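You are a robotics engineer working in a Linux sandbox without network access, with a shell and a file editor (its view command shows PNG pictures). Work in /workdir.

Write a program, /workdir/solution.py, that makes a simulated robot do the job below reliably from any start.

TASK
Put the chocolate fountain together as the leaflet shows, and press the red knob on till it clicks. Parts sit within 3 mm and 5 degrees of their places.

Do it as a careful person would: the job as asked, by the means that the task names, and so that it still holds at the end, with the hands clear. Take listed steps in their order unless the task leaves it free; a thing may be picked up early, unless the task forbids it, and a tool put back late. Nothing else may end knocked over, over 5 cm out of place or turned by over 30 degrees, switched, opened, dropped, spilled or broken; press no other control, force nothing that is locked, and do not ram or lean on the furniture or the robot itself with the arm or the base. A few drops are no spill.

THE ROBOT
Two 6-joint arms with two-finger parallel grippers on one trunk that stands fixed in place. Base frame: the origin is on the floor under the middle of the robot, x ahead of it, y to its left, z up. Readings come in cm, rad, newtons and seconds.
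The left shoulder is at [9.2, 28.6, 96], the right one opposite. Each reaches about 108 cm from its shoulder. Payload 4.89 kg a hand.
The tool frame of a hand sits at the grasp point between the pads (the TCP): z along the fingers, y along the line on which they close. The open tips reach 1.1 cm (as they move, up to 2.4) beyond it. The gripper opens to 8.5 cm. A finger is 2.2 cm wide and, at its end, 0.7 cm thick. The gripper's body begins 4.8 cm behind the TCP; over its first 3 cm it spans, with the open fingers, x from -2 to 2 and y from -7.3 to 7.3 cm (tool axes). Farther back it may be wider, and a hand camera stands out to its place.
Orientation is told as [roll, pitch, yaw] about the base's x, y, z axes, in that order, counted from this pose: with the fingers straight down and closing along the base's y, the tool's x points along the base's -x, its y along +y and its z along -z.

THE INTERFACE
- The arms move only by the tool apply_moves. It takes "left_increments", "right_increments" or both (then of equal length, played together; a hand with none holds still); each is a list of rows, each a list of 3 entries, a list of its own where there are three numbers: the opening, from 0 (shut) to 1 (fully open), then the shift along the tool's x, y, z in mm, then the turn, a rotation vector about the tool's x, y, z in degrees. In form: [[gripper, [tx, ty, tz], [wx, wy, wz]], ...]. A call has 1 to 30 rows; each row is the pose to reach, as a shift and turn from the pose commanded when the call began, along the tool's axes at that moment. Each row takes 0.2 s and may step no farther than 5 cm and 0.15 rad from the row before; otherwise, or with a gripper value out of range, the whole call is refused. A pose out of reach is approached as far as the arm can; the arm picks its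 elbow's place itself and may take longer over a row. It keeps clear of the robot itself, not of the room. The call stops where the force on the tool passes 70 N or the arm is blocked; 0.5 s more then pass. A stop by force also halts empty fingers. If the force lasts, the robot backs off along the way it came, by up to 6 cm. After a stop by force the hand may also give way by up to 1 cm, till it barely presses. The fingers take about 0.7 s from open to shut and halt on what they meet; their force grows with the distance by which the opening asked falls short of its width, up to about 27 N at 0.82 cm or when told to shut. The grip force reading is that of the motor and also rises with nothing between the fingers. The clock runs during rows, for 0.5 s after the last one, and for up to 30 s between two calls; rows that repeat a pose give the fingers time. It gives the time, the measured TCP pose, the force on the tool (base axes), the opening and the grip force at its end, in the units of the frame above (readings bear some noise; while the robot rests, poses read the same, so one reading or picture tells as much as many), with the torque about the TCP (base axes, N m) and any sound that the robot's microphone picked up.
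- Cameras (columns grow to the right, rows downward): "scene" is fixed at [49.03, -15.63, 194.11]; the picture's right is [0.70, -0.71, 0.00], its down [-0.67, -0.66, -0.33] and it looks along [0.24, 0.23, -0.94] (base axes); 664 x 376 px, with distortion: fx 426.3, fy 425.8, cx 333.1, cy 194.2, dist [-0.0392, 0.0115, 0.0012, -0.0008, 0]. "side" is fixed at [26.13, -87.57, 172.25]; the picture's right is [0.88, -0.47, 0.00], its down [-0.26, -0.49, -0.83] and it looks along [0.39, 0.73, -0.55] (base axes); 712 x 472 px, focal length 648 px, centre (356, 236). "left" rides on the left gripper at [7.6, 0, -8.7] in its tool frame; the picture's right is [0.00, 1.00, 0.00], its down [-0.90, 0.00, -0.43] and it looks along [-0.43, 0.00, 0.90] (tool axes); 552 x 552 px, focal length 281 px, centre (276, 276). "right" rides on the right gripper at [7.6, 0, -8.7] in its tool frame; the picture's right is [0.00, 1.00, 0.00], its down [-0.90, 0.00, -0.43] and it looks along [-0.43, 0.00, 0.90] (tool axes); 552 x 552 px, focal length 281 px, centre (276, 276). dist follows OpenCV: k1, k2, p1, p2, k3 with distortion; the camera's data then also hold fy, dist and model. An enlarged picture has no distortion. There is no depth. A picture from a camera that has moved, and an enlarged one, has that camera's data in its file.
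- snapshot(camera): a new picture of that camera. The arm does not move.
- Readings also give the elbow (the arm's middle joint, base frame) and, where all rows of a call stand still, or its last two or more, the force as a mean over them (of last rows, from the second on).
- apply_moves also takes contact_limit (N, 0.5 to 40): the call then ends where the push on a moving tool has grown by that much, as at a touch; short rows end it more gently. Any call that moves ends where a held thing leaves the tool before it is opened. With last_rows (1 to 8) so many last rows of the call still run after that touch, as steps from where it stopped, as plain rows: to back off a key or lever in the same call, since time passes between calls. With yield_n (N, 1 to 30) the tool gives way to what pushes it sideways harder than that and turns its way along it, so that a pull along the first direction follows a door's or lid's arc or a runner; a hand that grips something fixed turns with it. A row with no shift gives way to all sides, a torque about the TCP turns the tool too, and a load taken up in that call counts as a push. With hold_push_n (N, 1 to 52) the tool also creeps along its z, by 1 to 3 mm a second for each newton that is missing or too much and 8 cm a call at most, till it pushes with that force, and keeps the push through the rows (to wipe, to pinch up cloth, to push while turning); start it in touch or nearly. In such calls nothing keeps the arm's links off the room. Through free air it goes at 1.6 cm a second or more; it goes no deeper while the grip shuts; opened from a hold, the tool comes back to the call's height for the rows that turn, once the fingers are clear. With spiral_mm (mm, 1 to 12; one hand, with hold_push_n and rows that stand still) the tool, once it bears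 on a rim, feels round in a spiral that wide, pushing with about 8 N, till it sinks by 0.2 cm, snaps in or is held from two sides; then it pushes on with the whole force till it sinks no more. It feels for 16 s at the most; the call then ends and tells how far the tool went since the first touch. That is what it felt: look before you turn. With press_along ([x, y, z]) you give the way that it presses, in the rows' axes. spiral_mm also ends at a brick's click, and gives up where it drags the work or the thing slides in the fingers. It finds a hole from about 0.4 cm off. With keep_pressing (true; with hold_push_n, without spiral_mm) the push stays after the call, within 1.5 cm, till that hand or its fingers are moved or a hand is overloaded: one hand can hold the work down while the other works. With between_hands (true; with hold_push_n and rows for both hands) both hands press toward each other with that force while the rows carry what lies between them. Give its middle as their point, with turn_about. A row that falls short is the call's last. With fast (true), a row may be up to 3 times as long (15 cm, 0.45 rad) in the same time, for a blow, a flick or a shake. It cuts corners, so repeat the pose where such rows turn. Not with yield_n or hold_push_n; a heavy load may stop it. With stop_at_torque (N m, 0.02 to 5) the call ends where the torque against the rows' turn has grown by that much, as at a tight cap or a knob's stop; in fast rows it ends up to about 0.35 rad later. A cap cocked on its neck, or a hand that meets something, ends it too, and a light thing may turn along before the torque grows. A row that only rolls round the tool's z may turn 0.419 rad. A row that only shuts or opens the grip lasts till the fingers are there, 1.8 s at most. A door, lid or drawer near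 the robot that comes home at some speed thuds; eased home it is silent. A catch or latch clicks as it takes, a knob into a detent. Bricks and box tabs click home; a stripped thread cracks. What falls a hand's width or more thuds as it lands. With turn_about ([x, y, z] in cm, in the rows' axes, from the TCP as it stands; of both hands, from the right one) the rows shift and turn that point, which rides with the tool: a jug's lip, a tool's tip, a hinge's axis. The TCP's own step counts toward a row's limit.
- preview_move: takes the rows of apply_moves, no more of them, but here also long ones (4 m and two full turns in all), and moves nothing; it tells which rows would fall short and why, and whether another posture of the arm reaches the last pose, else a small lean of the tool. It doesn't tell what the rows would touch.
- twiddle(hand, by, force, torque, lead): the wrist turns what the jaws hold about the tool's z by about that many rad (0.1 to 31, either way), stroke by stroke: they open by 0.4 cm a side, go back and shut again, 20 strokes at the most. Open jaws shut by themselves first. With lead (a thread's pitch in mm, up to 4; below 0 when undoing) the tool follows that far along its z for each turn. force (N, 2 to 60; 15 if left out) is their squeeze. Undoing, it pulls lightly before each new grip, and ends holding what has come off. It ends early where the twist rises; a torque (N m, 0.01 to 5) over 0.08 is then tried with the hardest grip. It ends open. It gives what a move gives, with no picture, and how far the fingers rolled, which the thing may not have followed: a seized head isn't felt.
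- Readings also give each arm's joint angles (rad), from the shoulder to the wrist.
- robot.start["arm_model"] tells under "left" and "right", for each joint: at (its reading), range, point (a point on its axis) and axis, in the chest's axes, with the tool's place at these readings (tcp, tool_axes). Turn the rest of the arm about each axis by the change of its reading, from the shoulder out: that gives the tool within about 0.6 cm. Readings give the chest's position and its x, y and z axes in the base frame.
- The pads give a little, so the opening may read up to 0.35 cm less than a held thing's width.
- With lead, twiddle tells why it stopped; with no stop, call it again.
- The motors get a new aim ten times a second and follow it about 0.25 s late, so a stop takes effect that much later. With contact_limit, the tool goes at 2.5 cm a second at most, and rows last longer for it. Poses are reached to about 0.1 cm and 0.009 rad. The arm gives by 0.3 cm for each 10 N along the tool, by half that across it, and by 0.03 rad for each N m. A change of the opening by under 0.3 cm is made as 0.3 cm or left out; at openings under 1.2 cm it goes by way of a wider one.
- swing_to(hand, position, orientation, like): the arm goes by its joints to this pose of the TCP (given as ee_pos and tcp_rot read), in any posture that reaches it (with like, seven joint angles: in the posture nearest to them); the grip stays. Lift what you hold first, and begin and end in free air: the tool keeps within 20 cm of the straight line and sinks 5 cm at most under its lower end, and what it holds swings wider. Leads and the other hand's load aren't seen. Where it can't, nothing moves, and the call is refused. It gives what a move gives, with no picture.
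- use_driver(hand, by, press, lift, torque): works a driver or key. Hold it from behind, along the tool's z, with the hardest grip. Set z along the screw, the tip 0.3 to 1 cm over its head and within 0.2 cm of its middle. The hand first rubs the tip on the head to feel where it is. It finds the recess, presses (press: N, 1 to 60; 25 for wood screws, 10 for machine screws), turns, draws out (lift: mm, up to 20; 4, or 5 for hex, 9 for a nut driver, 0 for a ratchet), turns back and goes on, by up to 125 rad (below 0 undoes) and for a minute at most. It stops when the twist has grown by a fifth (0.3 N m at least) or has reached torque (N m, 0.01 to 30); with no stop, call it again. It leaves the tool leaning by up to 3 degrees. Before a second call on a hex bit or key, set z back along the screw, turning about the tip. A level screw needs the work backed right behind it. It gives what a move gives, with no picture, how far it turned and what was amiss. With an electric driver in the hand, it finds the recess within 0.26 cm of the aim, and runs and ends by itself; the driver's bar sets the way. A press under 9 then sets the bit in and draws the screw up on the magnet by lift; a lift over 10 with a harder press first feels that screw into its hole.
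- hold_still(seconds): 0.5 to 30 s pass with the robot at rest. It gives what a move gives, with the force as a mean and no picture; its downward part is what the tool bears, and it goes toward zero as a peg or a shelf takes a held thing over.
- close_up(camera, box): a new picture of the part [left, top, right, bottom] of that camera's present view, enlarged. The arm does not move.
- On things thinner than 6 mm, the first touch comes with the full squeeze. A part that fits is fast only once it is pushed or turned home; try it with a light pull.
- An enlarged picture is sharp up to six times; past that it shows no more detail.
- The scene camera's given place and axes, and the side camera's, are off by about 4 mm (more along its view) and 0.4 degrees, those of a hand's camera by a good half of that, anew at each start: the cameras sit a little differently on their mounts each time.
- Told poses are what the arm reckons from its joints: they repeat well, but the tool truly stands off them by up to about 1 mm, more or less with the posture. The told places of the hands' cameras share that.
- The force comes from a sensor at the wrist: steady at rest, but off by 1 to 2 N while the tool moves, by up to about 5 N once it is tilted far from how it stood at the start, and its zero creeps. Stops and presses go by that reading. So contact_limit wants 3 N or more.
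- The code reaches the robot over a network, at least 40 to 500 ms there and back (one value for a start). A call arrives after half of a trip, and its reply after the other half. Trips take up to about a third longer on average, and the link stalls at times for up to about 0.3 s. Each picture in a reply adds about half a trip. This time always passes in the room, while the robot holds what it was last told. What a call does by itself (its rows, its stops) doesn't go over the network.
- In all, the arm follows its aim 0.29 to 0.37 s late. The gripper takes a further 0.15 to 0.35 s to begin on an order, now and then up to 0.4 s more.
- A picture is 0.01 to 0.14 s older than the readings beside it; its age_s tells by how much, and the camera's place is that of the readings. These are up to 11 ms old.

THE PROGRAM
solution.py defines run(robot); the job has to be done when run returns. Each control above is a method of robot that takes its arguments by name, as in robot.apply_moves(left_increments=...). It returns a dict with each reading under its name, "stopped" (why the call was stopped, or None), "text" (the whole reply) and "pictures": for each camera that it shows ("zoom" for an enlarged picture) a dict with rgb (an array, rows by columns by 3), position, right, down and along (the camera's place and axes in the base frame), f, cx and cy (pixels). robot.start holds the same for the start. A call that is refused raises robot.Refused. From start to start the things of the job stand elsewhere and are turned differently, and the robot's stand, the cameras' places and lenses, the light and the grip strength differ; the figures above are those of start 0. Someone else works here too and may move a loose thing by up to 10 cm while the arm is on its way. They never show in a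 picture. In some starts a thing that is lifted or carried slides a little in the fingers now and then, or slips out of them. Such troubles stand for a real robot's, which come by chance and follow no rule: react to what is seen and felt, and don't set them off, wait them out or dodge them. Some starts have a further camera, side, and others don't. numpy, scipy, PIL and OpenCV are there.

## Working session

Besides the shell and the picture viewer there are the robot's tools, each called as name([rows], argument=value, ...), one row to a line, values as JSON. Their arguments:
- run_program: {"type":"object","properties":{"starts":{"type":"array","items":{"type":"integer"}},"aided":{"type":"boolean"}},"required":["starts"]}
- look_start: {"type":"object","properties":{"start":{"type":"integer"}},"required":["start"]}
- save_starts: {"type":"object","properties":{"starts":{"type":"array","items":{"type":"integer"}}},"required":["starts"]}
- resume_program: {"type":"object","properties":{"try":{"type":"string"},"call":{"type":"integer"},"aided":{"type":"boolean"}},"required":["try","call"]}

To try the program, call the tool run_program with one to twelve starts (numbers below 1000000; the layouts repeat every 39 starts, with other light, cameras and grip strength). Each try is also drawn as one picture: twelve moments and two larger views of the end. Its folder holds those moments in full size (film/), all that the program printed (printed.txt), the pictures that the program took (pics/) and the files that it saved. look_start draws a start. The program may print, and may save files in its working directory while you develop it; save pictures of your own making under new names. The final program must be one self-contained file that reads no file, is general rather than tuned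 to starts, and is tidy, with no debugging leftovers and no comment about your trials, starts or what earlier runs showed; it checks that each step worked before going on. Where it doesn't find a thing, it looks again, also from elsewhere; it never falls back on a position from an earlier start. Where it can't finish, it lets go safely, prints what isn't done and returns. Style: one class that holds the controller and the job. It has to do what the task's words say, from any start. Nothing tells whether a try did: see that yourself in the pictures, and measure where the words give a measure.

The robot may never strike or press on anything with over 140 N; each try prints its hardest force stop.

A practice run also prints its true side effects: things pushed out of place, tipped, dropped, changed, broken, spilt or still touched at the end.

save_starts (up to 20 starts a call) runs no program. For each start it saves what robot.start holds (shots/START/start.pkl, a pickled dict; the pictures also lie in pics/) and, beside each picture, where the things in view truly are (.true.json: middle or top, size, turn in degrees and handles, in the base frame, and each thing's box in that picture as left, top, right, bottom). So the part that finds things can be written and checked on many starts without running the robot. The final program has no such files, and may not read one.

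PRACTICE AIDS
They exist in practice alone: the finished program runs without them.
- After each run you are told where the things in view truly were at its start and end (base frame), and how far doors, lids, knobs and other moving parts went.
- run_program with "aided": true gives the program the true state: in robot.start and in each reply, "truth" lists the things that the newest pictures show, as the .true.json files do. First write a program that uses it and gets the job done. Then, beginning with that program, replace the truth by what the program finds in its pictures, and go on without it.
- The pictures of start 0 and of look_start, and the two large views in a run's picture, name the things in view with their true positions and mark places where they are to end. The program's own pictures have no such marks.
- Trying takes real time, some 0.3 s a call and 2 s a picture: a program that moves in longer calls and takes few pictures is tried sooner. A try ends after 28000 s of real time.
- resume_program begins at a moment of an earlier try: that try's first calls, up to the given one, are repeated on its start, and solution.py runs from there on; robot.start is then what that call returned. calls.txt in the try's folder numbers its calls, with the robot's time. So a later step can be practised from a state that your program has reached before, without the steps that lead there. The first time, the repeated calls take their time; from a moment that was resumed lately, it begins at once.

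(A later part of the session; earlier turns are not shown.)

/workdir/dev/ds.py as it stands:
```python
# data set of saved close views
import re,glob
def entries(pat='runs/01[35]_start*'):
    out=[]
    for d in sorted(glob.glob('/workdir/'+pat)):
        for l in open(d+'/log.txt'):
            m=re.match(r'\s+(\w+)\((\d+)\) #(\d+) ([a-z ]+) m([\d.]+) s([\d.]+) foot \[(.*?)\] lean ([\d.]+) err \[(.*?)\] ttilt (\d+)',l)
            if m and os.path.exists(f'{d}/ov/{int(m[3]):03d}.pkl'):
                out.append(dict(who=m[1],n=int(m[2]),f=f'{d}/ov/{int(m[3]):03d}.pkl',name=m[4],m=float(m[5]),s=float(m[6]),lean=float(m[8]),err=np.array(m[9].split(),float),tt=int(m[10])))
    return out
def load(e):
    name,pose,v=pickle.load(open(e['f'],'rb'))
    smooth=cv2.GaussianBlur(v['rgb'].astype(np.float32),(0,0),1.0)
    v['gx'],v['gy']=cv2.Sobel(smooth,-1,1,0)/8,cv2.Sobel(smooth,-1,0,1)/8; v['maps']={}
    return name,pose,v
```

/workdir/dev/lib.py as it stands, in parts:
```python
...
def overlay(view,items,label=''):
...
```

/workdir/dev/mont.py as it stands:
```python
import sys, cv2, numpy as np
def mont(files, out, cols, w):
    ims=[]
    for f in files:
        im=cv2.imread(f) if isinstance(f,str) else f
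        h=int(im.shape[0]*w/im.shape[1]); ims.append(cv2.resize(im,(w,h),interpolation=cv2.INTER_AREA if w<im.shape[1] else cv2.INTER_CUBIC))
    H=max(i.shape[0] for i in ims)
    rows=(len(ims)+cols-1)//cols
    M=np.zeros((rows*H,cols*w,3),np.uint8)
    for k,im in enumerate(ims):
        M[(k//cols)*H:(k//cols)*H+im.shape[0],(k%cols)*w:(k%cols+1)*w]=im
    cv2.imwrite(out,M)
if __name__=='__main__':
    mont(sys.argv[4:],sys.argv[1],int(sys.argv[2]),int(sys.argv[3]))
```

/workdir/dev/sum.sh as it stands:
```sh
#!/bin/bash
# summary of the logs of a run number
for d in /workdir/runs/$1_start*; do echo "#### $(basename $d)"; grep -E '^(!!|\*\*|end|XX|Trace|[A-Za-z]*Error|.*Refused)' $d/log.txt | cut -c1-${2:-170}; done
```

run_program(starts=[1,2,4,5,11,16], aided=true)

```text
start 1: the program ran to its end; ended at 635 s after 260 calls; force stops 0; side effects: none; picture: runs/019_start1/film.png
truly, at the start (base frame, cm): fountain base middle [75.2, 13.0, 95.7], turned -90.0 degrees; chocolate basin middle [81.0, 40.0, 92.8], turned -90.0 degrees; white auger middle [87.0, 26.5, 99.2], turned -90.0 degrees; fountain tower middle [66.0, 25.0, 97.9], turned -58.0 degrees; large tier middle [83.5, -16.0, 92.9], turned -90.0 degrees; medium tier middle [70.0, -2.0, 92.9], turned -90.0 degrees; small tier middle [84.8, -1.6, 92.9], turned -147.0 degrees; crown cup middle [67.9, -17.4, 92.6], turned -23.0 degrees; red auger knob middle [64.4, 46.7, 92.4], turned -123.0 degrees
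truly, at the end (base frame, cm): fountain base middle [75.2, 13.0, 95.7], turned -90.0 degrees; chocolate basin middle [75.5, 13.0, 98.0], turned -30.0 degrees; white auger middle [75.5, 13.0, 105.4], turned -90.0 degrees; fountain tower middle [75.6, 13.1, 103.5], turned 1.0 degrees; large tier middle [75.6, 13.1, 101.3], turned -75.0 degrees; medium tier middle [75.6, 13.1, 104.3], turned -75.0 degrees; small tier middle [75.6, 13.0, 107.1], turned -132.0 degrees; crown cup middle [75.6, 13.1, 110.4], turned 163.0 degrees; red auger knob middle [75.5, 13.0, 113.3], turned -63.0 degrees
truly, parts that move: kitchen scale tare button slides from 0 (shut) to 2 (open) mm: -0 at the start, -0 to -0 on the way, -0 at the end; top baking drawer slides from 0 (shut) to 380 (open) mm: 0 at the start, 0 to 0 on the way, 0 at the end; hob power key slides from 0 (shut) to 2 (open) mm: -0 at the start, -0 to -0 on the way, -0 at the end; hob minus key slides from 0 (shut) to 2 (open) mm: -0 at the start, -0 to -0 on the way, -0 at the end; second baking drawer slides from 0 (shut) to 380 (open) mm: 0 at the start, 0 to 0 on the way, 0 at the end; dial turns from 0 (shut) to 355 (open) degrees: 0 at the start, 0 to 0 on the way, 0 at the end

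start 2: the program ran to its end; ended at 805 s after 281 calls; force stops 0; side effects: none; picture: runs/019_start2/film.png
truly, at the start (base frame, cm): fountain base middle [65.2, -2.0, 95.7], turned -90.0 degrees; chocolate basin middle [70.5, 26.9, 92.8], turned 81.0 degrees; white auger middle [77.0, 11.5, 99.2], turned -90.0 degrees; fountain tower middle [80.0, -1.1, 97.9], turned 113.0 degrees; large tier middle [72.8, -30.2, 92.9], turned 96.0 degrees; medium tier middle [55.1, -16.4, 92.9], turned 171.0 degrees; small tier middle [75.1, -15.4, 92.9], turned -8.0 degrees; crown cup middle [55.2, -33.1, 92.6], turned -132.0 degrees; red auger knob middle [56.5, 28.6, 92.4], turned -141.0 degrees; pastry board middle [67.5, -2.0, 91.7], turned -90.0 degrees
truly, at the end (base frame, cm): fountain base middle [65.2, -2.0, 95.7], turned -90.0 degrees; chocolate basin middle [65.4, -2.0, 98.0], turned 81.0 degrees; white auger middle [65.5, -2.0, 105.4], turned -115.0 degrees; fountain tower middle [65.4, -2.1, 103.5], turned 139.0 degrees; large tier middle [65.4, -2.1, 101.3], turned 63.0 degrees; medium tier middle [65.4, -2.0, 104.3], turned 156.0 degrees; small tier middle [65.4, -2.0, 107.1], turned 7.0 degrees; crown cup middle [65.4, -2.0, 110.4], turned -102.0 degrees; red auger knob middle [65.5, -2.0, 113.3], turned 18.0 degrees
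truly, parts that move: kitchen scale tare button slides from 0 (shut) to 2 (open) mm: -0 at the start, -0 to -0 on the way, -0 at the end; top baking drawer slides from 0 (shut) to 380 (open) mm: 0 at the start, 0 to 0 on the way, 0 at the end; hob power key slides from 0 (shut) to 2 (open) mm: -0 at the start, -0 to -0 on the way, -0 at the end; hob plus key slides from 0 (shut) to 2 (open) mm: -0 at the start, -0 to -0 on the way, -0 at the end; dial turns from 0 (shut) to 355 (open) degrees: 0 at the start, 0 to 0 on the way, 0 at the end; second baking drawer slides from 0 (shut) to 380 (open) mm: 0 at the start, 0 to 0 on the way, 0 at the end

start 4: the program ran to its end; ended at 1190 s after 334 calls; force stops 0; side effects: none; picture: runs/019_start4/film.png
truly, at the start (base frame, cm): fountain base middle [60.6, -4.8, 95.7], turned -176.0 degrees; chocolate basin middle [71.0, 20.0, 92.8], turned -90.0 degrees; white auger middle [77.0, 6.5, 99.2], turned -90.0 degrees; fountain tower middle [60.5, 7.0, 97.9], turned -90.0 degrees; large tier middle [71.7, -37.8, 92.9], turned 106.0 degrees; medium tier middle [60.0, -22.0, 92.9], turned -90.0 degrees; small tier middle [77.5, -21.0, 92.9], turned -81.0 degrees; crown cup middle [59.1, -39.1, 92.6], turned -180.0 degrees; red auger knob middle [52.7, 19.7, 92.4], turned 146.0 degrees; pastry board middle [67.5, -7.0, 91.7], turned -90.0 degrees
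truly, at the end (base frame, cm): fountain base middle [60.6, -4.8, 95.7], turned -176.0 degrees; chocolate basin middle [60.6, -5.1, 98.0], turned -135.0 degrees; white auger middle [60.6, -5.1, 105.4], turned -46.0 degrees; fountain tower middle [60.6, -5.1, 103.5], turned -60.0 degrees; large tier middle [60.6, -5.1, 101.3], turned -125.0 degrees; medium tier middle [60.6, -5.0, 104.3], turned -165.0 degrees; small tier middle [73.5, -23.1, 94.0], turned -146.0 degrees; crown cup middle [59.1, -39.1, 92.6], turned -180.0 degrees; red auger knob middle [52.7, 19.7, 92.4], turned 146.0 degrees
truly, parts that move: kitchen scale tare button slides from 0 (shut) to 2 (open) mm: -0 at the start, -0 to -0 on the way, -0 at the end; top baking drawer slides from 0 (shut) to 380 (open) mm: 0 at the start, 0 to 0 on the way, 0 at the end; hob power key slides from 0 (shut) to 2 (open) mm: -0 at the start, -0 to -0 on the way, -0 at the end; hob plus key slides from 0 (shut) to 2 (open) mm: -0 at the start, -0 to -0 on the way, -0 at the end; second baking drawer slides from 0 (shut) to 380 (open) mm: 0 at the start, 0 to 0 on the way, 0 at the end; dial turns from 0 (shut) to 355 (open) degrees: 0 at the start, 0 to 0 on the way, 0 at the end

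start 5: the program ran to its end; ended at 1365 s after 372 calls; force stops 0; side effects: none; picture: runs/019_start5/film.png
truly, at the start (base frame, cm): fountain base middle [71.9, 9.2, 95.7], turned 17.0 degrees; chocolate basin middle [81.0, 35.0, 92.8], turned -90.0 degrees; white auger middle [87.0, 21.5, 99.2], turned -90.0 degrees; fountain tower middle [67.5, 29.5, 97.9], turned 136.0 degrees; large tier middle [83.5, -21.0, 92.9], turned -90.0 degrees; medium tier middle [70.0, -7.0, 92.9], turned -90.0 degrees; small tier middle [87.9, -0.9, 92.9], turned 22.0 degrees; crown cup middle [62.4, -18.2, 92.6], turned -123.0 degrees; red auger knob middle [63.4, 43.4, 92.4], turned -42.0 degrees
truly, at the end (base frame, cm): fountain base middle [71.9, 9.2, 95.7], turned 17.0 degrees; chocolate basin middle [71.8, 9.5, 98.0], turned -120.0 degrees; white auger middle [71.8, 9.5, 105.4], turned -75.0 degrees; fountain tower middle [71.8, 9.5, 103.5], turned 107.0 degrees; large tier middle [71.8, 9.5, 101.3], turned -59.0 degrees; medium tier middle [71.8, 9.4, 104.3], turned 156.0 degrees; small tier middle [71.8, 9.5, 107.1], turned 37.0 degrees; crown cup middle [71.8, 9.4, 110.4], turned -131.0 degrees; red auger knob middle [77.1, 14.2, 100.4], turned -151.0 degrees
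truly, parts that move: kitchen scale tare button slides from 0 (shut) to 2 (open) mm: -0 at the start, -0 to -0 on the way, -0 at the end; top baking drawer slides from 0 (shut) to 380 (open) mm: 0 at the start, 0 to 0 on the way, 0 at the end; hob power key slides from 0 (shut) to 2 (open) mm: -0 at the start, -0 to -0 on the way, -0 at the end; hob plus key slides from 0 (shut) to 2 (open) mm: -0 at the start, -0 to -0 on the way, -0 at the end; dial turns from 0 (shut) to 355 (open) degrees: 0 at the start, 0 to 0 on the way, 0 at the end; second baking drawer slides from 0 (shut) to 380 (open) mm: 0 at the start, 0 to 0 on the way, 0 at the end

start 11: the program ran to its end; ended at 636 s after 214 calls; force stops 0; side effects: none; picture: runs/019_start11/film.png
truly, at the start (base frame, cm): fountain base middle [78.0, -0.1, 95.7], turned -2.0 degrees; chocolate basin middle [81.0, 25.0, 92.8], turned -90.0 degrees; white auger middle [87.0, 11.5, 99.2], turned -90.0 degrees; fountain tower middle [74.2, 12.8, 97.9], turned -5.0 degrees; large tier middle [85.8, -31.6, 92.9], turned -173.0 degrees; medium tier middle [70.0, -17.0, 92.9], turned -90.0 degrees; small tier middle [84.7, -14.8, 92.9], turned 11.0 degrees; crown cup middle [69.6, -33.4, 92.6], turned -150.0 degrees; red auger knob middle [64.6, 27.5, 92.4], turned 155.0 degrees; pastry board middle [77.5, -2.0, 91.7], turned -90.0 degrees
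truly, at the end (base frame, cm): fountain base middle [78.0, -0.1, 95.7], turned -2.0 degrees; chocolate basin middle [78.0, 0.2, 98.0], turned -60.0 degrees; white auger middle [78.0, 0.2, 105.4], turned -31.0 degrees; fountain tower middle [77.9, 0.2, 103.5], turned 8.0 degrees; large tier middle [78.0, 0.2, 101.3], turned -158.0 degrees; medium tier middle [77.9, 0.3, 104.3], turned -152.0 degrees; small tier middle [92.1, -35.5, 92.9], turned -123.0 degrees; crown cup middle [69.6, -33.4, 92.6], turned -150.0 degrees; red auger knob middle [64.6, 27.5, 92.4], turned 155.0 degrees
truly, parts that move: kitchen scale tare button slides from 0 (shut) to 2 (open) mm: -0 at the start, -0 to -0 on the way, -0 at the end; top baking drawer slides from 0 (shut) to 380 (open) mm: 0 at the start, 0 to 0 on the way, 0 at the end; hob power key slides from 0 (shut) to 2 (open) mm: -0 at the start, -0 to -0 on the way, -0 at the end; hob plus key slides from 0 (shut) to 2 (open) mm: -0 at the start, -0 to -0 on the way, -0 at the end; dial turns from 0 (shut) to 355 (open) degrees: 0 at the start, 0 to 0 on the way, 0 at the end

start 16: the program ran to its end; ended at 1131 s after 358 calls; force stops 0; side effects: none; picture: runs/019_start16/film.png
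truly, at the start (base frame, cm): fountain base middle [75.2, -2.0, 95.7], turned -90.0 degrees; chocolate basin middle [81.0, 25.0, 92.8], turned -90.0 degrees; white auger middle [87.0, 11.5, 99.2], turned -90.0 degrees; fountain tower middle [69.3, 10.1, 97.9], turned 100.0 degrees; large tier middle [83.5, -31.0, 92.9], turned -90.0 degrees; medium tier middle [70.0, -17.0, 92.9], turned -90.0 degrees; small tier middle [85.5, -18.0, 92.9], turned -90.0 degrees; crown cup middle [70.2, -38.7, 92.6], turned 89.0 degrees; red auger knob middle [69.0, 32.4, 92.4], turned -106.0 degrees; pastry board middle [77.5, -2.0, 91.7], turned -90.0 degrees
truly, at the end (base frame, cm): fountain base middle [75.2, -2.0, 95.7], turned -90.0 degrees; chocolate basin middle [75.4, -2.0, 98.0], turned -45.0 degrees; white auger middle [75.5, -2.0, 105.4], turned -96.0 degrees; fountain tower middle [75.4, -2.0, 103.5], turned 145.0 degrees; large tier middle [75.5, -2.0, 101.3], turned -64.0 degrees; medium tier middle [75.4, -1.9, 104.3], turned -151.0 degrees; small tier middle [75.4, -2.0, 107.1], turned -66.0 degrees; crown cup middle [75.5, -2.0, 110.4], turned 149.0 degrees; red auger knob middle [75.5, -2.0, 113.3], turned -175.0 degrees
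truly, parts that move: kitchen scale tare button slides from 0 (shut) to 2 (open) mm: -0 at the start, -0 to -0 on the way, -0 at the end; top baking drawer slides from 0 (shut) to 380 (open) mm: 0 at the start, 0 to 0 on the way, 0 at the end; hob power key slides from 0 (shut) to 2 (open) mm: -0 at the start, -0 to -0 on the way, -0 at the end; hob plus key slides from 0 (shut) to 2 (open) mm: -0 at the start, -0 to -0 on the way, -0 at the end; dial turns from 0 (shut) to 355 (open) degrees: 0 at the start, 0 to 0 on the way, 0 at the end; second baking drawer slides from 0 (shut) to 380 (open) mm: 0 at the start, 0 to 0 on the way, 0 at the end
```

```bash
cd /workdir; dev/sum.sh 019 150
```

```text
#### 019_start1
XX tower topple
** [68] truth moved tower [71.0, 34.3, 97.5] 60 -> [69.8, 38.9, 93.6] 94
!! [70] Setback in follow: the tower slipped out of the fingers 
XX crown cup flip
** [196] truth moved crown cup [71.2, 28.2, 98.9] 114 -> [73.7, 23.7, 92.6] 0
!! [198] Setback in follow: the crown cup slipped out of the fingers 
end 9 True 260 t 635.4 cpu 187 MB 337
#### 019_start11
XX tower 14
XX let go at 13.1 [73.99 12.83 96.  ] axis [77.95  0.32 96.96]
** [65] truth moved tower [74.2, 12.8, 101.4] 0 -> [74.2, 12.9, 97.9] 0
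!! [66] Setback in follow: the tower slipped out of the fingers 
XX small tier 6
XX let go at 4.5 [ 79.9   -3.83 115.48] axis [ 77.9    0.17 105.38]
** [170] truth moved small tier [83.3, -11.1, 107.1] 1 -> [92.4, -35.4, 93.1] 175
!! [171] Setback in follow: the small tier slipped out of the fingers 
!! [187] Setback in examine: the small tier isn't where it was 
!! [198] Setback in examine: the small tier isn't where it was 
!! [205] Setback in examine: the small tier isn't where it was 
!! [212] Setback in examine: the small tier isn't where it was 
end 6 False 214 t 635.8 cpu 237 MB 335
#### 019_start16
XX auger 12
XX let go at 8.0 [ 75.54   6.13 102.42] axis [75.54 -1.87 97.52]
** [45] truth moved auger [75.5, 10.0, 110.2] 1 -> [75.6, 10.0, 99.2] 0
!! [46] Setback in follow: the auger slipped out of the fingers 
XX large tier 7
XX let go at 4.9 [ 75.86  -6.75 115.72] axis [75.58 -1.84 99.68]
** [130] truth moved large tier [81.3, -23.5, 117.0] 0 -> [77.0, -23.0, 93.4] 169
** [130] truth moved small tier [85.5, -18.0, 92.9] 0 -> [88.5, -19.2, 92.9] 0
!! [131] Setback in follow: the large tier slipped out of the fingers 
!! [154] Setback in examine: the large tier isn't where it was 
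!! [186] Setback in examine: the large tier isn't where it was 
** [221] truth moved large tier [77.1, -23.1, 92.9] 180 -> [77.0, -23.1, 93.4] 174
end 9 True 358 t 1130.9 cpu 705 MB 343
#### 019_start2
XX auger topple
** [45] truth moved auger [70.5, 24.9, 96.7] 60 -> [72.4, 24.5, 92.6] 90
!! [47] Setback in follow: the auger slipped out of the fingers 
!! [122] Setback in follow: the large tier slipped out of the fingers 
!! [137] Setback in follow: the large tier slipped out of the fingers 
XX knob topple
** [237] truth moved knob [61.6, 27.8, 93.3] 76 -> [62.1, 28.3, 92.4] 85
!! [239] Setback in follow: the knob slipped out of the fingers 
end 9 True 281 t 805.2 cpu 508 MB 320
#### 019_start4
XX large tier flip
** [106] truth moved large tier [73.5, -36.9, 99.6] 132 -> [73.9, -35.9, 96.0] 120
** [107] truth moved large tier [73.9, -35.9, 96.0] 120 -> [72.6, -36.8, 92.9] 180
!! [108] Setback in follow: the large tier slipped out of the fingers 
** [124] truth moved large tier [72.6, -36.8, 92.9] 180 -> [72.5, -37.1, 93.7] 172
XX small tier flip
** [194] truth moved small tier [73.5, -21.9, 99.3] 122 -> [73.5, -23.1, 94.0] 123
!! [196] Setback in follow: the small tier slipped out of the fingers 
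!! [232] Setback in approach: the small tier isn't to be seen 
!! [266] Setback in approach: the small tier isn't to be seen 
!! [299] Setback in approach: the small tier isn't to be seen 
!! [333] Setback in approach: the small tier isn't to be seen 
end 6 False 334 t 1189.3 cpu 614 MB 314
#### 019_start5
XX medium tier 9
XX let go at 7.3 [ 71.32   2.18 115.78] axis [ 71.8    9.48 102.85]
** [121] truth moved medium tier [70.0, -6.3, 116.9] 0 -> [68.0, -17.5, 94.2] 15
!! [122] Setback in follow: the medium tier slipped out of the fingers 
XX crown cup 7
XX let go at 6.9 [ 69.53   2.95 114.76] axis [ 71.75   9.44 109.32]
** [191] truth moved crown cup [63.5, -14.6, 112.7] 0 -> [65.5, -0.7, 93.4] 23
!! [192] Setback in follow: the crown cup slipped out of the fingers 
!! [239] Setback in approach: there is no way to grip the knob 
XX knob 6
XX let go at 4.6 [ 75.98  11.47 114.75] axis [ 71.82   9.45 112.59]
** [253] truth moved knob [75.0, 23.2, 108.9] 4 -> [77.1, 14.2, 100.4] 64
!! [254] Setback in follow: the knob slipped out of the fingers 
!! [308] Setback in approach: the knob isn't to be seen 
!! [337] Setback in approach: there is no way to grip the knob 
!! [371] Setback in approach: the knob isn't to be seen 
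end 8 False 372 t 1364.9 cpu 777 MB 315
```

```bash
cd /workdir; f(){ sed -n "/$2/,/$3/p" runs/019_start$1/log.txt | grep -vE "^Setback|settle" | cut -c1-${4:-140}; }; echo 16; f 16 '\[131\] Setback' 'fit large' | grep -vE "m0\.[0-2]" ; echo 11; f 11 '\[171\] Setback' '\[198\] Setback' | grep -vE "m0\.[0-2]"; echo 5;  f 5 'take knob' '\[254\]' 200| head -12; echo 2; f 2 '\[122\]' 'take medium' | grep -E "\[1[23]"
```

```text
16
!! [131] Setback in follow: the large tier slipped out of the fingers 
== [131] t404 recover
  check_seated(300) #42 large tier m0.41 s0.45 foot [ 75.71  -2.2  103.34] lean 41.4 err [-0.4  20.9  11.57] ttilt 180
  check_seated(300) #44 large tier m0.40 s0.69 foot [ 74.23  -2.59 100.26] lean 38.9 err [-2.93 19.57  8.53] ttilt 180
  check_seated(300) #46 large tier m0.54 s0.56 foot [ 75.67  -2.34 114.08] lean 21.5 err [-0.88 20.77 22.58] ttilt 180
  check_seated(300) #48 large tier m0.45 s0.77 foot [ 75.5   -2.38 114.36] lean 26.2 err [-0.94 20.72 22.8 ] ttilt 180
  check_seated(300) #50 large tier m0.67 s0.83 foot [ 74.87  -3.18 109.72] lean 1.2 err [-2.23 19.95 18.32] ttilt 180
== [151] t499 take large tier
  ways 44 [(7.1, 'right', (-120, 54, 1), 5.12), (7.1, 'right', (-120, 59, 1), 5.12)]
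!! [154] Setback in examine: the large tier isn't where it was 
== [154] t524 recover
  check_seated(300) #54 large tier m0.55 s0.64 foot [73.98 -1.04 99.97] lean 25.1 err [-3.54 21.59  8.43] ttilt 180
  check_seated(300) #56 large tier m0.49 s0.66 foot [ 75.33  -3.35 100.03] lean 22.8 err [-2.24 19.42  8.51] ttilt 180
  check_seated(300) #58 large tier m0.50 s0.56 foot [75.98 -1.06 99.7 ] lean 21.5 err [-1.53 21.68  8.2 ] ttilt 180
  check_seated(300) #60 large tier m0.48 s0.68 foot [ 73.9   -1.01 100.19] lean 25.0 err [-3.64 21.63  8.65] ttilt 180
  check_seated(300) #62 large tier m0.50 s0.66 foot [ 74.87  -3.27 100.23] lean 27.1 err [-2.91 19.89  8.66] ttilt 180
  check_seated(300) #64 large tier m0.41 s0.66 foot [ 73.71  -1.34 103.65] lean 40.5 err [-3.39 20.79 11.89] ttilt 180
  any_way(4) #65 large tier m0.74 s1.00 foot [ 77.38 -22.59  93.87] lean 179.4 err [ 0.27  0.51 -0.53] ttilt 180
  any_way(28) #66 large tier m0.45 s0.96 foot [ 70.49 -38.31  92.91] lean 30.0 err [ -7.1  -14.64   1.3 ] ttilt 180
  any_way(4) #67 large tier m0.31 s0.88 foot [ 69.85 -16.56  91.39] lean 3.3 err [-7.27  6.62 -0.01] ttilt 180
  any_way(28) #68 large tier m0.34 s0.93 foot [ 88.98 -17.24  92.63] lean 33.1 err [11.27  5.31  0.99] ttilt 180
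  survey [77.44 -1.84 91.4 ] bas [ 0.4  0.2 -0.1] med [ 0.1  0.5 -0. ] sma [-0.   0.6 -0. ] cro [ 0.1  0.7 -0. ] kno [0.2 0.1 0. ] lar [0.  
== [182] t636 take large tier
  ways 21 [(8.0, 'right', (15, 1, 30), 0.6), (8.0, 'right', (135, -1, -30), 0.6)]
  examine(1) #69 large tier m0.66 s0.96 foot [ 77.01 -23.1   94.36] lean 180.0 err [-0.09  0.   -0.04] ttilt 180
  any_way(4) #70 large tier m0.66 s0.96 foot [ 77.01 -23.1   94.36] lean 180.0 err [-0.09  0.   -0.04] ttilt 180
   [185] right n14 d68.5 pos [ 78.87 -29.76  95.84] F [-0.6  0.2  0.5] gap 2.57  
  examine(1) #71 large tier m0.57 s0.89 foot [ 77.03 -22.91  94.17] lean 179.4 err [-0.06  0.19 -0.23] ttilt 180
!! [186] Setback in examine: the large tier isn't where it was 
== [186] t686 recover
  any_way(4) #72 large tier m0.73 s1.00 foot [ 77.38 -22.59  93.88] lean 179.4 err [ 0.26  0.51 -0.52] ttilt 180
  any_way(28) #73 large tier m0.45 s0.96 foot [ 70.47 -38.13  93.02] lean 28.4 err [ -7.13 -14.53   1.44] ttilt 180
  any_way(4) #74 large tier m0.32 s0.79 foot [ 69.98 -16.55  91.27] lean 3.7 err [-7.18  6.63 -0.13] ttilt 180
  any_way(28) #75 large tier m0.39 s0.94 foot [ 88.06 -17.72  91.95] lean 12.5 err [11.17  5.14  0.51] ttilt 180
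  any_way(28) #76 large tier m0.30 s0.45 foot [86.95 45.76 92.49] lean 25.8 err [10.3  69.33  0.94] ttilt 180
  any_way(28) #79 large tier m0.36 s0.64 foot [92.86 12.23 91.33] lean 18.6 err [16.23 35.22 -0.14] ttilt 180
  any_way(28) #80 large tier m0.34 s0.87 foot [91.2  -3.03 92.48] lean 24.8 err [14.73 20.04  0.94] ttilt 180
  any_way(4) #84 large tier m0.73 s1.00 foot [ 77.07 -23.08  94.34] lean 180.0 err [-0.03  0.01 -0.06] ttilt 180
  any_way(4) #85 large tier m0.39 s0.86 foot [ 70.   -17.07  91.12] lean 6.1 err [-7.24  5.96 -0.28] ttilt 180
  any_way(28) #86 large tier m0.48 s0.74 foot [ 88.   -18.31  92.09] lean 12.0 err [11.03  4.51  0.66] ttilt 180
  survey [77.44 -1.84 91.4 ] bas [ 0.4  0.2 -0.1] med [ 0.1  0.5 -0. ] sma [-0.   0.6 -0. ] cro [ 0.1  0.7 -0. ] kno [0.2 0.1 0. ] lar [-0.1
== [216] t794 take large tier
  ways 25 [(8.9, 'right', (135, 0, -30), 0.6), (8.8, 'right', (105, 0, -30), 0.6)]
  examine(1) #88 large tier m0.66 s0.96 foot [ 77.05 -23.13  94.36] lean 179.9 err [-0.05 -0.03 -0.04] ttilt 180
  any_way(4) #89 large tier m0.66 s0.96 foot [ 77.05 -23.13  94.36] lean 179.9 err [-0.05 -0.03 -0.04] ttilt 180
   [219] right n15 d71.1 pos [ 72.17 -28.    95.8 ] F [ 0.7 -1.1  2. ] gap 2.61  
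  examine(1) #90 large tier m0.69 s0.87 foot [ 77.04 -23.13  94.35] lean 179.9 err [-0.06 -0.03 -0.05] ttilt 180
** [221] truth moved large tier [77.1, -23.1, 92.9] 180 -> [77.0, -23.1, 93.4] 174
   [222] right n8 d35.6 pos [ 72.17 -28.02  99.37] F [-0.2 -1.   0.4] gap 0.51  
== [222] t828 turn_over
  ways 21 [(8.8, 'left', (-60, -45, 0), 5.12), (8.4, 'left', (-60, -50, 0), 5.12)]
  examine(1) #91 large tier m0.94 s0.96 foot [ 69.79 -22.19 105.75] lean 112.0 err [-0.01  0.12 -0.01] ttilt 112
  ways 21 [(8.4, 'left', (-60, -57, 0), 5.12), (8.4, 'left', (-60, -52, 0), 5.12)]
  examine(1) #92 large tier m0.94 s0.98 foot [ 69.82 -22.16 105.72] lean 112.0 err [ 0.02  0.14 -0.04] ttilt 112
   [228] left n15 d70.2 pos [ 67.79 -18.78 104.98] F [-2.2 -0.4  1. ] gap 7.14  
  examine(1) #93 large tier m0.94 s0.82 foot [ 69.83 -22.2  105.72] lean 112.1 err [ 0.03  0.1  -0.04] ttilt 112
== [233] t860 fit large tier left
11
!! [171] Setback in follow: the small tier slipped out of the fingers 
== [171] t441 recover
  check_seated(175) #48 small tier m0.56 s0.72 foot [ 76.35  -0.26 105.62] lean 10.6 err [-15.95  35.43  14.19] ttilt 180
  check_seated(175) #50 small tier m0.55 s0.73 foot [ 77.31  -1.17 105.54] lean 9.0 err [-14.96  34.17  14.12] ttilt 180
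  check_seated(175) #52 small tier m0.60 s1.00 foot [ 79.35  -0.11 113.97] lean 0.7 err [-12.73  35.4   22.57] ttilt 180
== [184] t493 take small tier
  ways 54 [(8.0, 'left', (105, 50, 1), 4.32), (8.0, 'left', (120, 50, 1), 4.32)]
  examine(1) #53 small tier m0.30 s1.00 foot [ 78.68   1.76 113.93] lean 0.7 err [-13.41  37.27  22.53] ttilt 180
  any_way(4) #54 small tier m0.30 s1.00 foot [ 78.63   1.76 114.1 ] lean 2.5 err [-13.43  37.31  22.7 ] ttilt 180
!! [187] Setback in examine: the small tier isn't where it was 
== [187] t514 recover
  check_seated(175) #56 small tier m0.58 s0.72 foot [ 76.61   0.27 105.62] lean 11.9 err [-15.8   35.77  14.19] ttilt 180
  check_seated(175) #58 small tier m0.61 s0.70 foot [ 76.73  -0.8  105.21] lean 7.5 err [-15.55  34.78  13.79] ttilt 180
== [195] t540 take small tier
  ways 10 [(4.8, 'left', (-150, 55, 6), 4.32), (4.2, 'left', (-150, 47, 6), 4.32)]
  examine(1) #59 small tier m0.52 s0.65 foot [ 77.19  -0.41 104.79] lean 8.9 err [-15.1   35.22  13.37] ttilt 180
  any_way(4) #60 small tier m0.52 s0.65 foot [ 77.19  -0.41 104.79] lean 8.9 err [-15.1   35.22  13.37] ttilt 180
!! [198] Setback in examine: the small tier isn't where it was 
5
== [239] t700 take knob
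  ways 0 []
!! [239] Setback in approach: there is no way to grip the knob 
== [239] t700 recover
  any_way(40) #76 knob m0.89 s1.00 foot [63.66 44.15 90.12] lean 0.6 err [ 0.26  0.74 -1.28] ttilt 0
  survey [77.21  7.89 91.4 ] bas [-0.1  0.2  0.2] kno [ 0. -0.  0.]
== [245] t709 take knob
  ways 159 [(8.6, 'left', (120, -16, 0), 2.0), (8.6, 'left', (45, -15, 1), 2.0)]
  examine(1) #77 knob m0.87 s1.00 foot [63.41 43.3  91.56] lean 0.8 err [ 0.02 -0.11  0.16] ttilt 0
   [248] left n14 d68.2 pos [63.64 43.01 94.47] F [ 1.   0.  -0.1] gap 3.99  
  examine(1) #78 knob m0.85 s1.00 foot [63.41 43.33 91.51] lean 0.7 err [ 0.02 -0.07  0.11] ttilt 0
   [251] left n7 d34.1 pos [63.6  42.98 97.86] F [ 0.5 -0.2  0.2] gap 1.95  
2
   [122] right n8 d35.2 pos [ 72.93 -30.86  98.8 ] F [-2.2 -1.6 -0.9] gap 3.55 stopped in row 8 (right hand): the held thing left the tool; 
!! [122] Setback in follow: the large tier slipped out of the fingers 
== [122] t377 recover
== [130] t388 take large tier
   [133] right n15 d70.6 pos [ 72.81 -30.71  95.27] F [-3.1 -1.5 -0.3] gap 7.16  
   [136] right n8 d35.3 pos [ 72.82 -30.7   98.76] F [-2.6 -1.5 -0.8] gap 5.0  
== [136] t436 fit large tier right
   [137] right n23 d338.8 pos [ 72.83 -30.72 111.41] F [-2.6 -0.7  0. ] gap 1.63 stopped in row 5 (right hand): the held thing left the tool
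!! [137] Setback in follow: the large tier slipped out of the fingers 
== [137] t438 recover
```

```bash
cd /workdir; grep -E "survey| knob m" runs/019_start5/log.txt | cut -c1-220 | sed -n 1,9p;  grep -E "examine.* large tier" runs/019_start4/log.txt | cut -c1-120; cat > dev/k1.py <<'E'
exec(open('/workdir/dev/lib.py').read()); exec(open('/workdir/dev/ds.py').read())
ims=[]
for f in sys.argv[2:]:
    name,pose,v=load(dict(f=f'runs/{f}.pkl')); raw=v['rgb'][:,:,::-1].copy(); ov=overlay(v,[(name,pose)]); w=int(sys.argv[1])
    ims.append(np.vstack([cv2.resize(i,(w,w)) for i in (raw,ov)]))
cv2.imwrite('/tmp/k.png',np.hstack(ims))
E
python3 dev/k1.py 480 019_start16/ov/069 019_start16/ov/071 019_start16/ov/093
```

```text
  survey [76.75  8.25 91.4 ] bas [-0.5  0.8 -0. ] bas [-0.5  0.4 -0. ] aug [-0.5  0.4  0. ] tow [-0.5  0.3  0. ] lar [-0.6  0.5 -0. ] sma [-0.6  0.4 -0. ] cro [-0.6  0.6 -0. ] kno [-0.5  0.3 -0. ] med [-0.5  0.5  0. ]
  survey [77.21  7.89 91.4 ] bas [-0.1  0.3  0.1] sma [-0.1  0.1 -0. ] kno [ 0.3  0.8 -1.4] med [-0.1  0.2 -0. ] L15 cro [-0.   0.2  0. ]
  survey [77.21  7.89 91.4 ] bas [-0.1  0.2  0.2] kno [ 0.3  0.8 -1.4] cro [-0.   0.1  0. ]
  any_way(40) #76 knob m0.89 s1.00 foot [63.66 44.15 90.12] lean 0.6 err [ 0.26  0.74 -1.28] ttilt 0
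  survey [77.21  7.89 91.4 ] bas [-0.1  0.2  0.2] kno [ 0. -0.  0.]
  examine(1) #77 knob m0.87 s1.00 foot [63.41 43.3  91.56] lean 0.8 err [ 0.02 -0.11  0.16] ttilt 0
  examine(1) #78 knob m0.85 s1.00 foot [63.41 43.33 91.51] lean 0.7 err [ 0.02 -0.07  0.11] ttilt 0
  check_seated(1) #79 knob m0.16 s1.00 foot [ 71.31   9.2  112.4 ] lean 0.5 err [-5.79 -5.   13.  ] ttilt 64
  check_seated(25) #80 knob m0.40 s1.00 foot [ 72.75   8.1  112.89] lean 12.1 err [-4.18 -5.98 13.47] ttilt 64
  examine(1) #29 large tier m0.92 s0.97 foot [ 71.69 -37.78  91.39] lean 0.1 err [-0.01  0.03 -0.01] ttilt 0
  examine(1) #30 large tier m0.94 s0.82 foot [ 71.69 -37.78  91.39] lean 0.1 err [-0.01  0.03 -0.01] ttilt 0
  examine(1) #35 large tier m0.71 s0.94 foot [ 72.58 -36.77  94.39] lean 179.7 err [-0.02  0.02 -0.01] ttilt 180
  examine(1) #37 large tier m0.73 s0.87 foot [ 72.58 -36.77  94.41] lean 179.9 err [-0.02  0.03  0.01] ttilt 180
  examine(1) #38 large tier m0.45 s0.98 foot [ 58.07  11.64 104.94] lean 107.3 err [-0.46 -0.85 -0.71] ttilt 115
  examine(1) #40 large tier m0.96 s0.98 foot [ 58.6   12.67 105.8 ] lean 114.7 err [-0.02  0.15 -0.02] ttilt 115
  examine(1) #41 large tier m0.96 s0.82 foot [ 58.65  12.65 105.81] lean 114.7 err [ 0.03  0.13 -0.02] ttilt 115
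```

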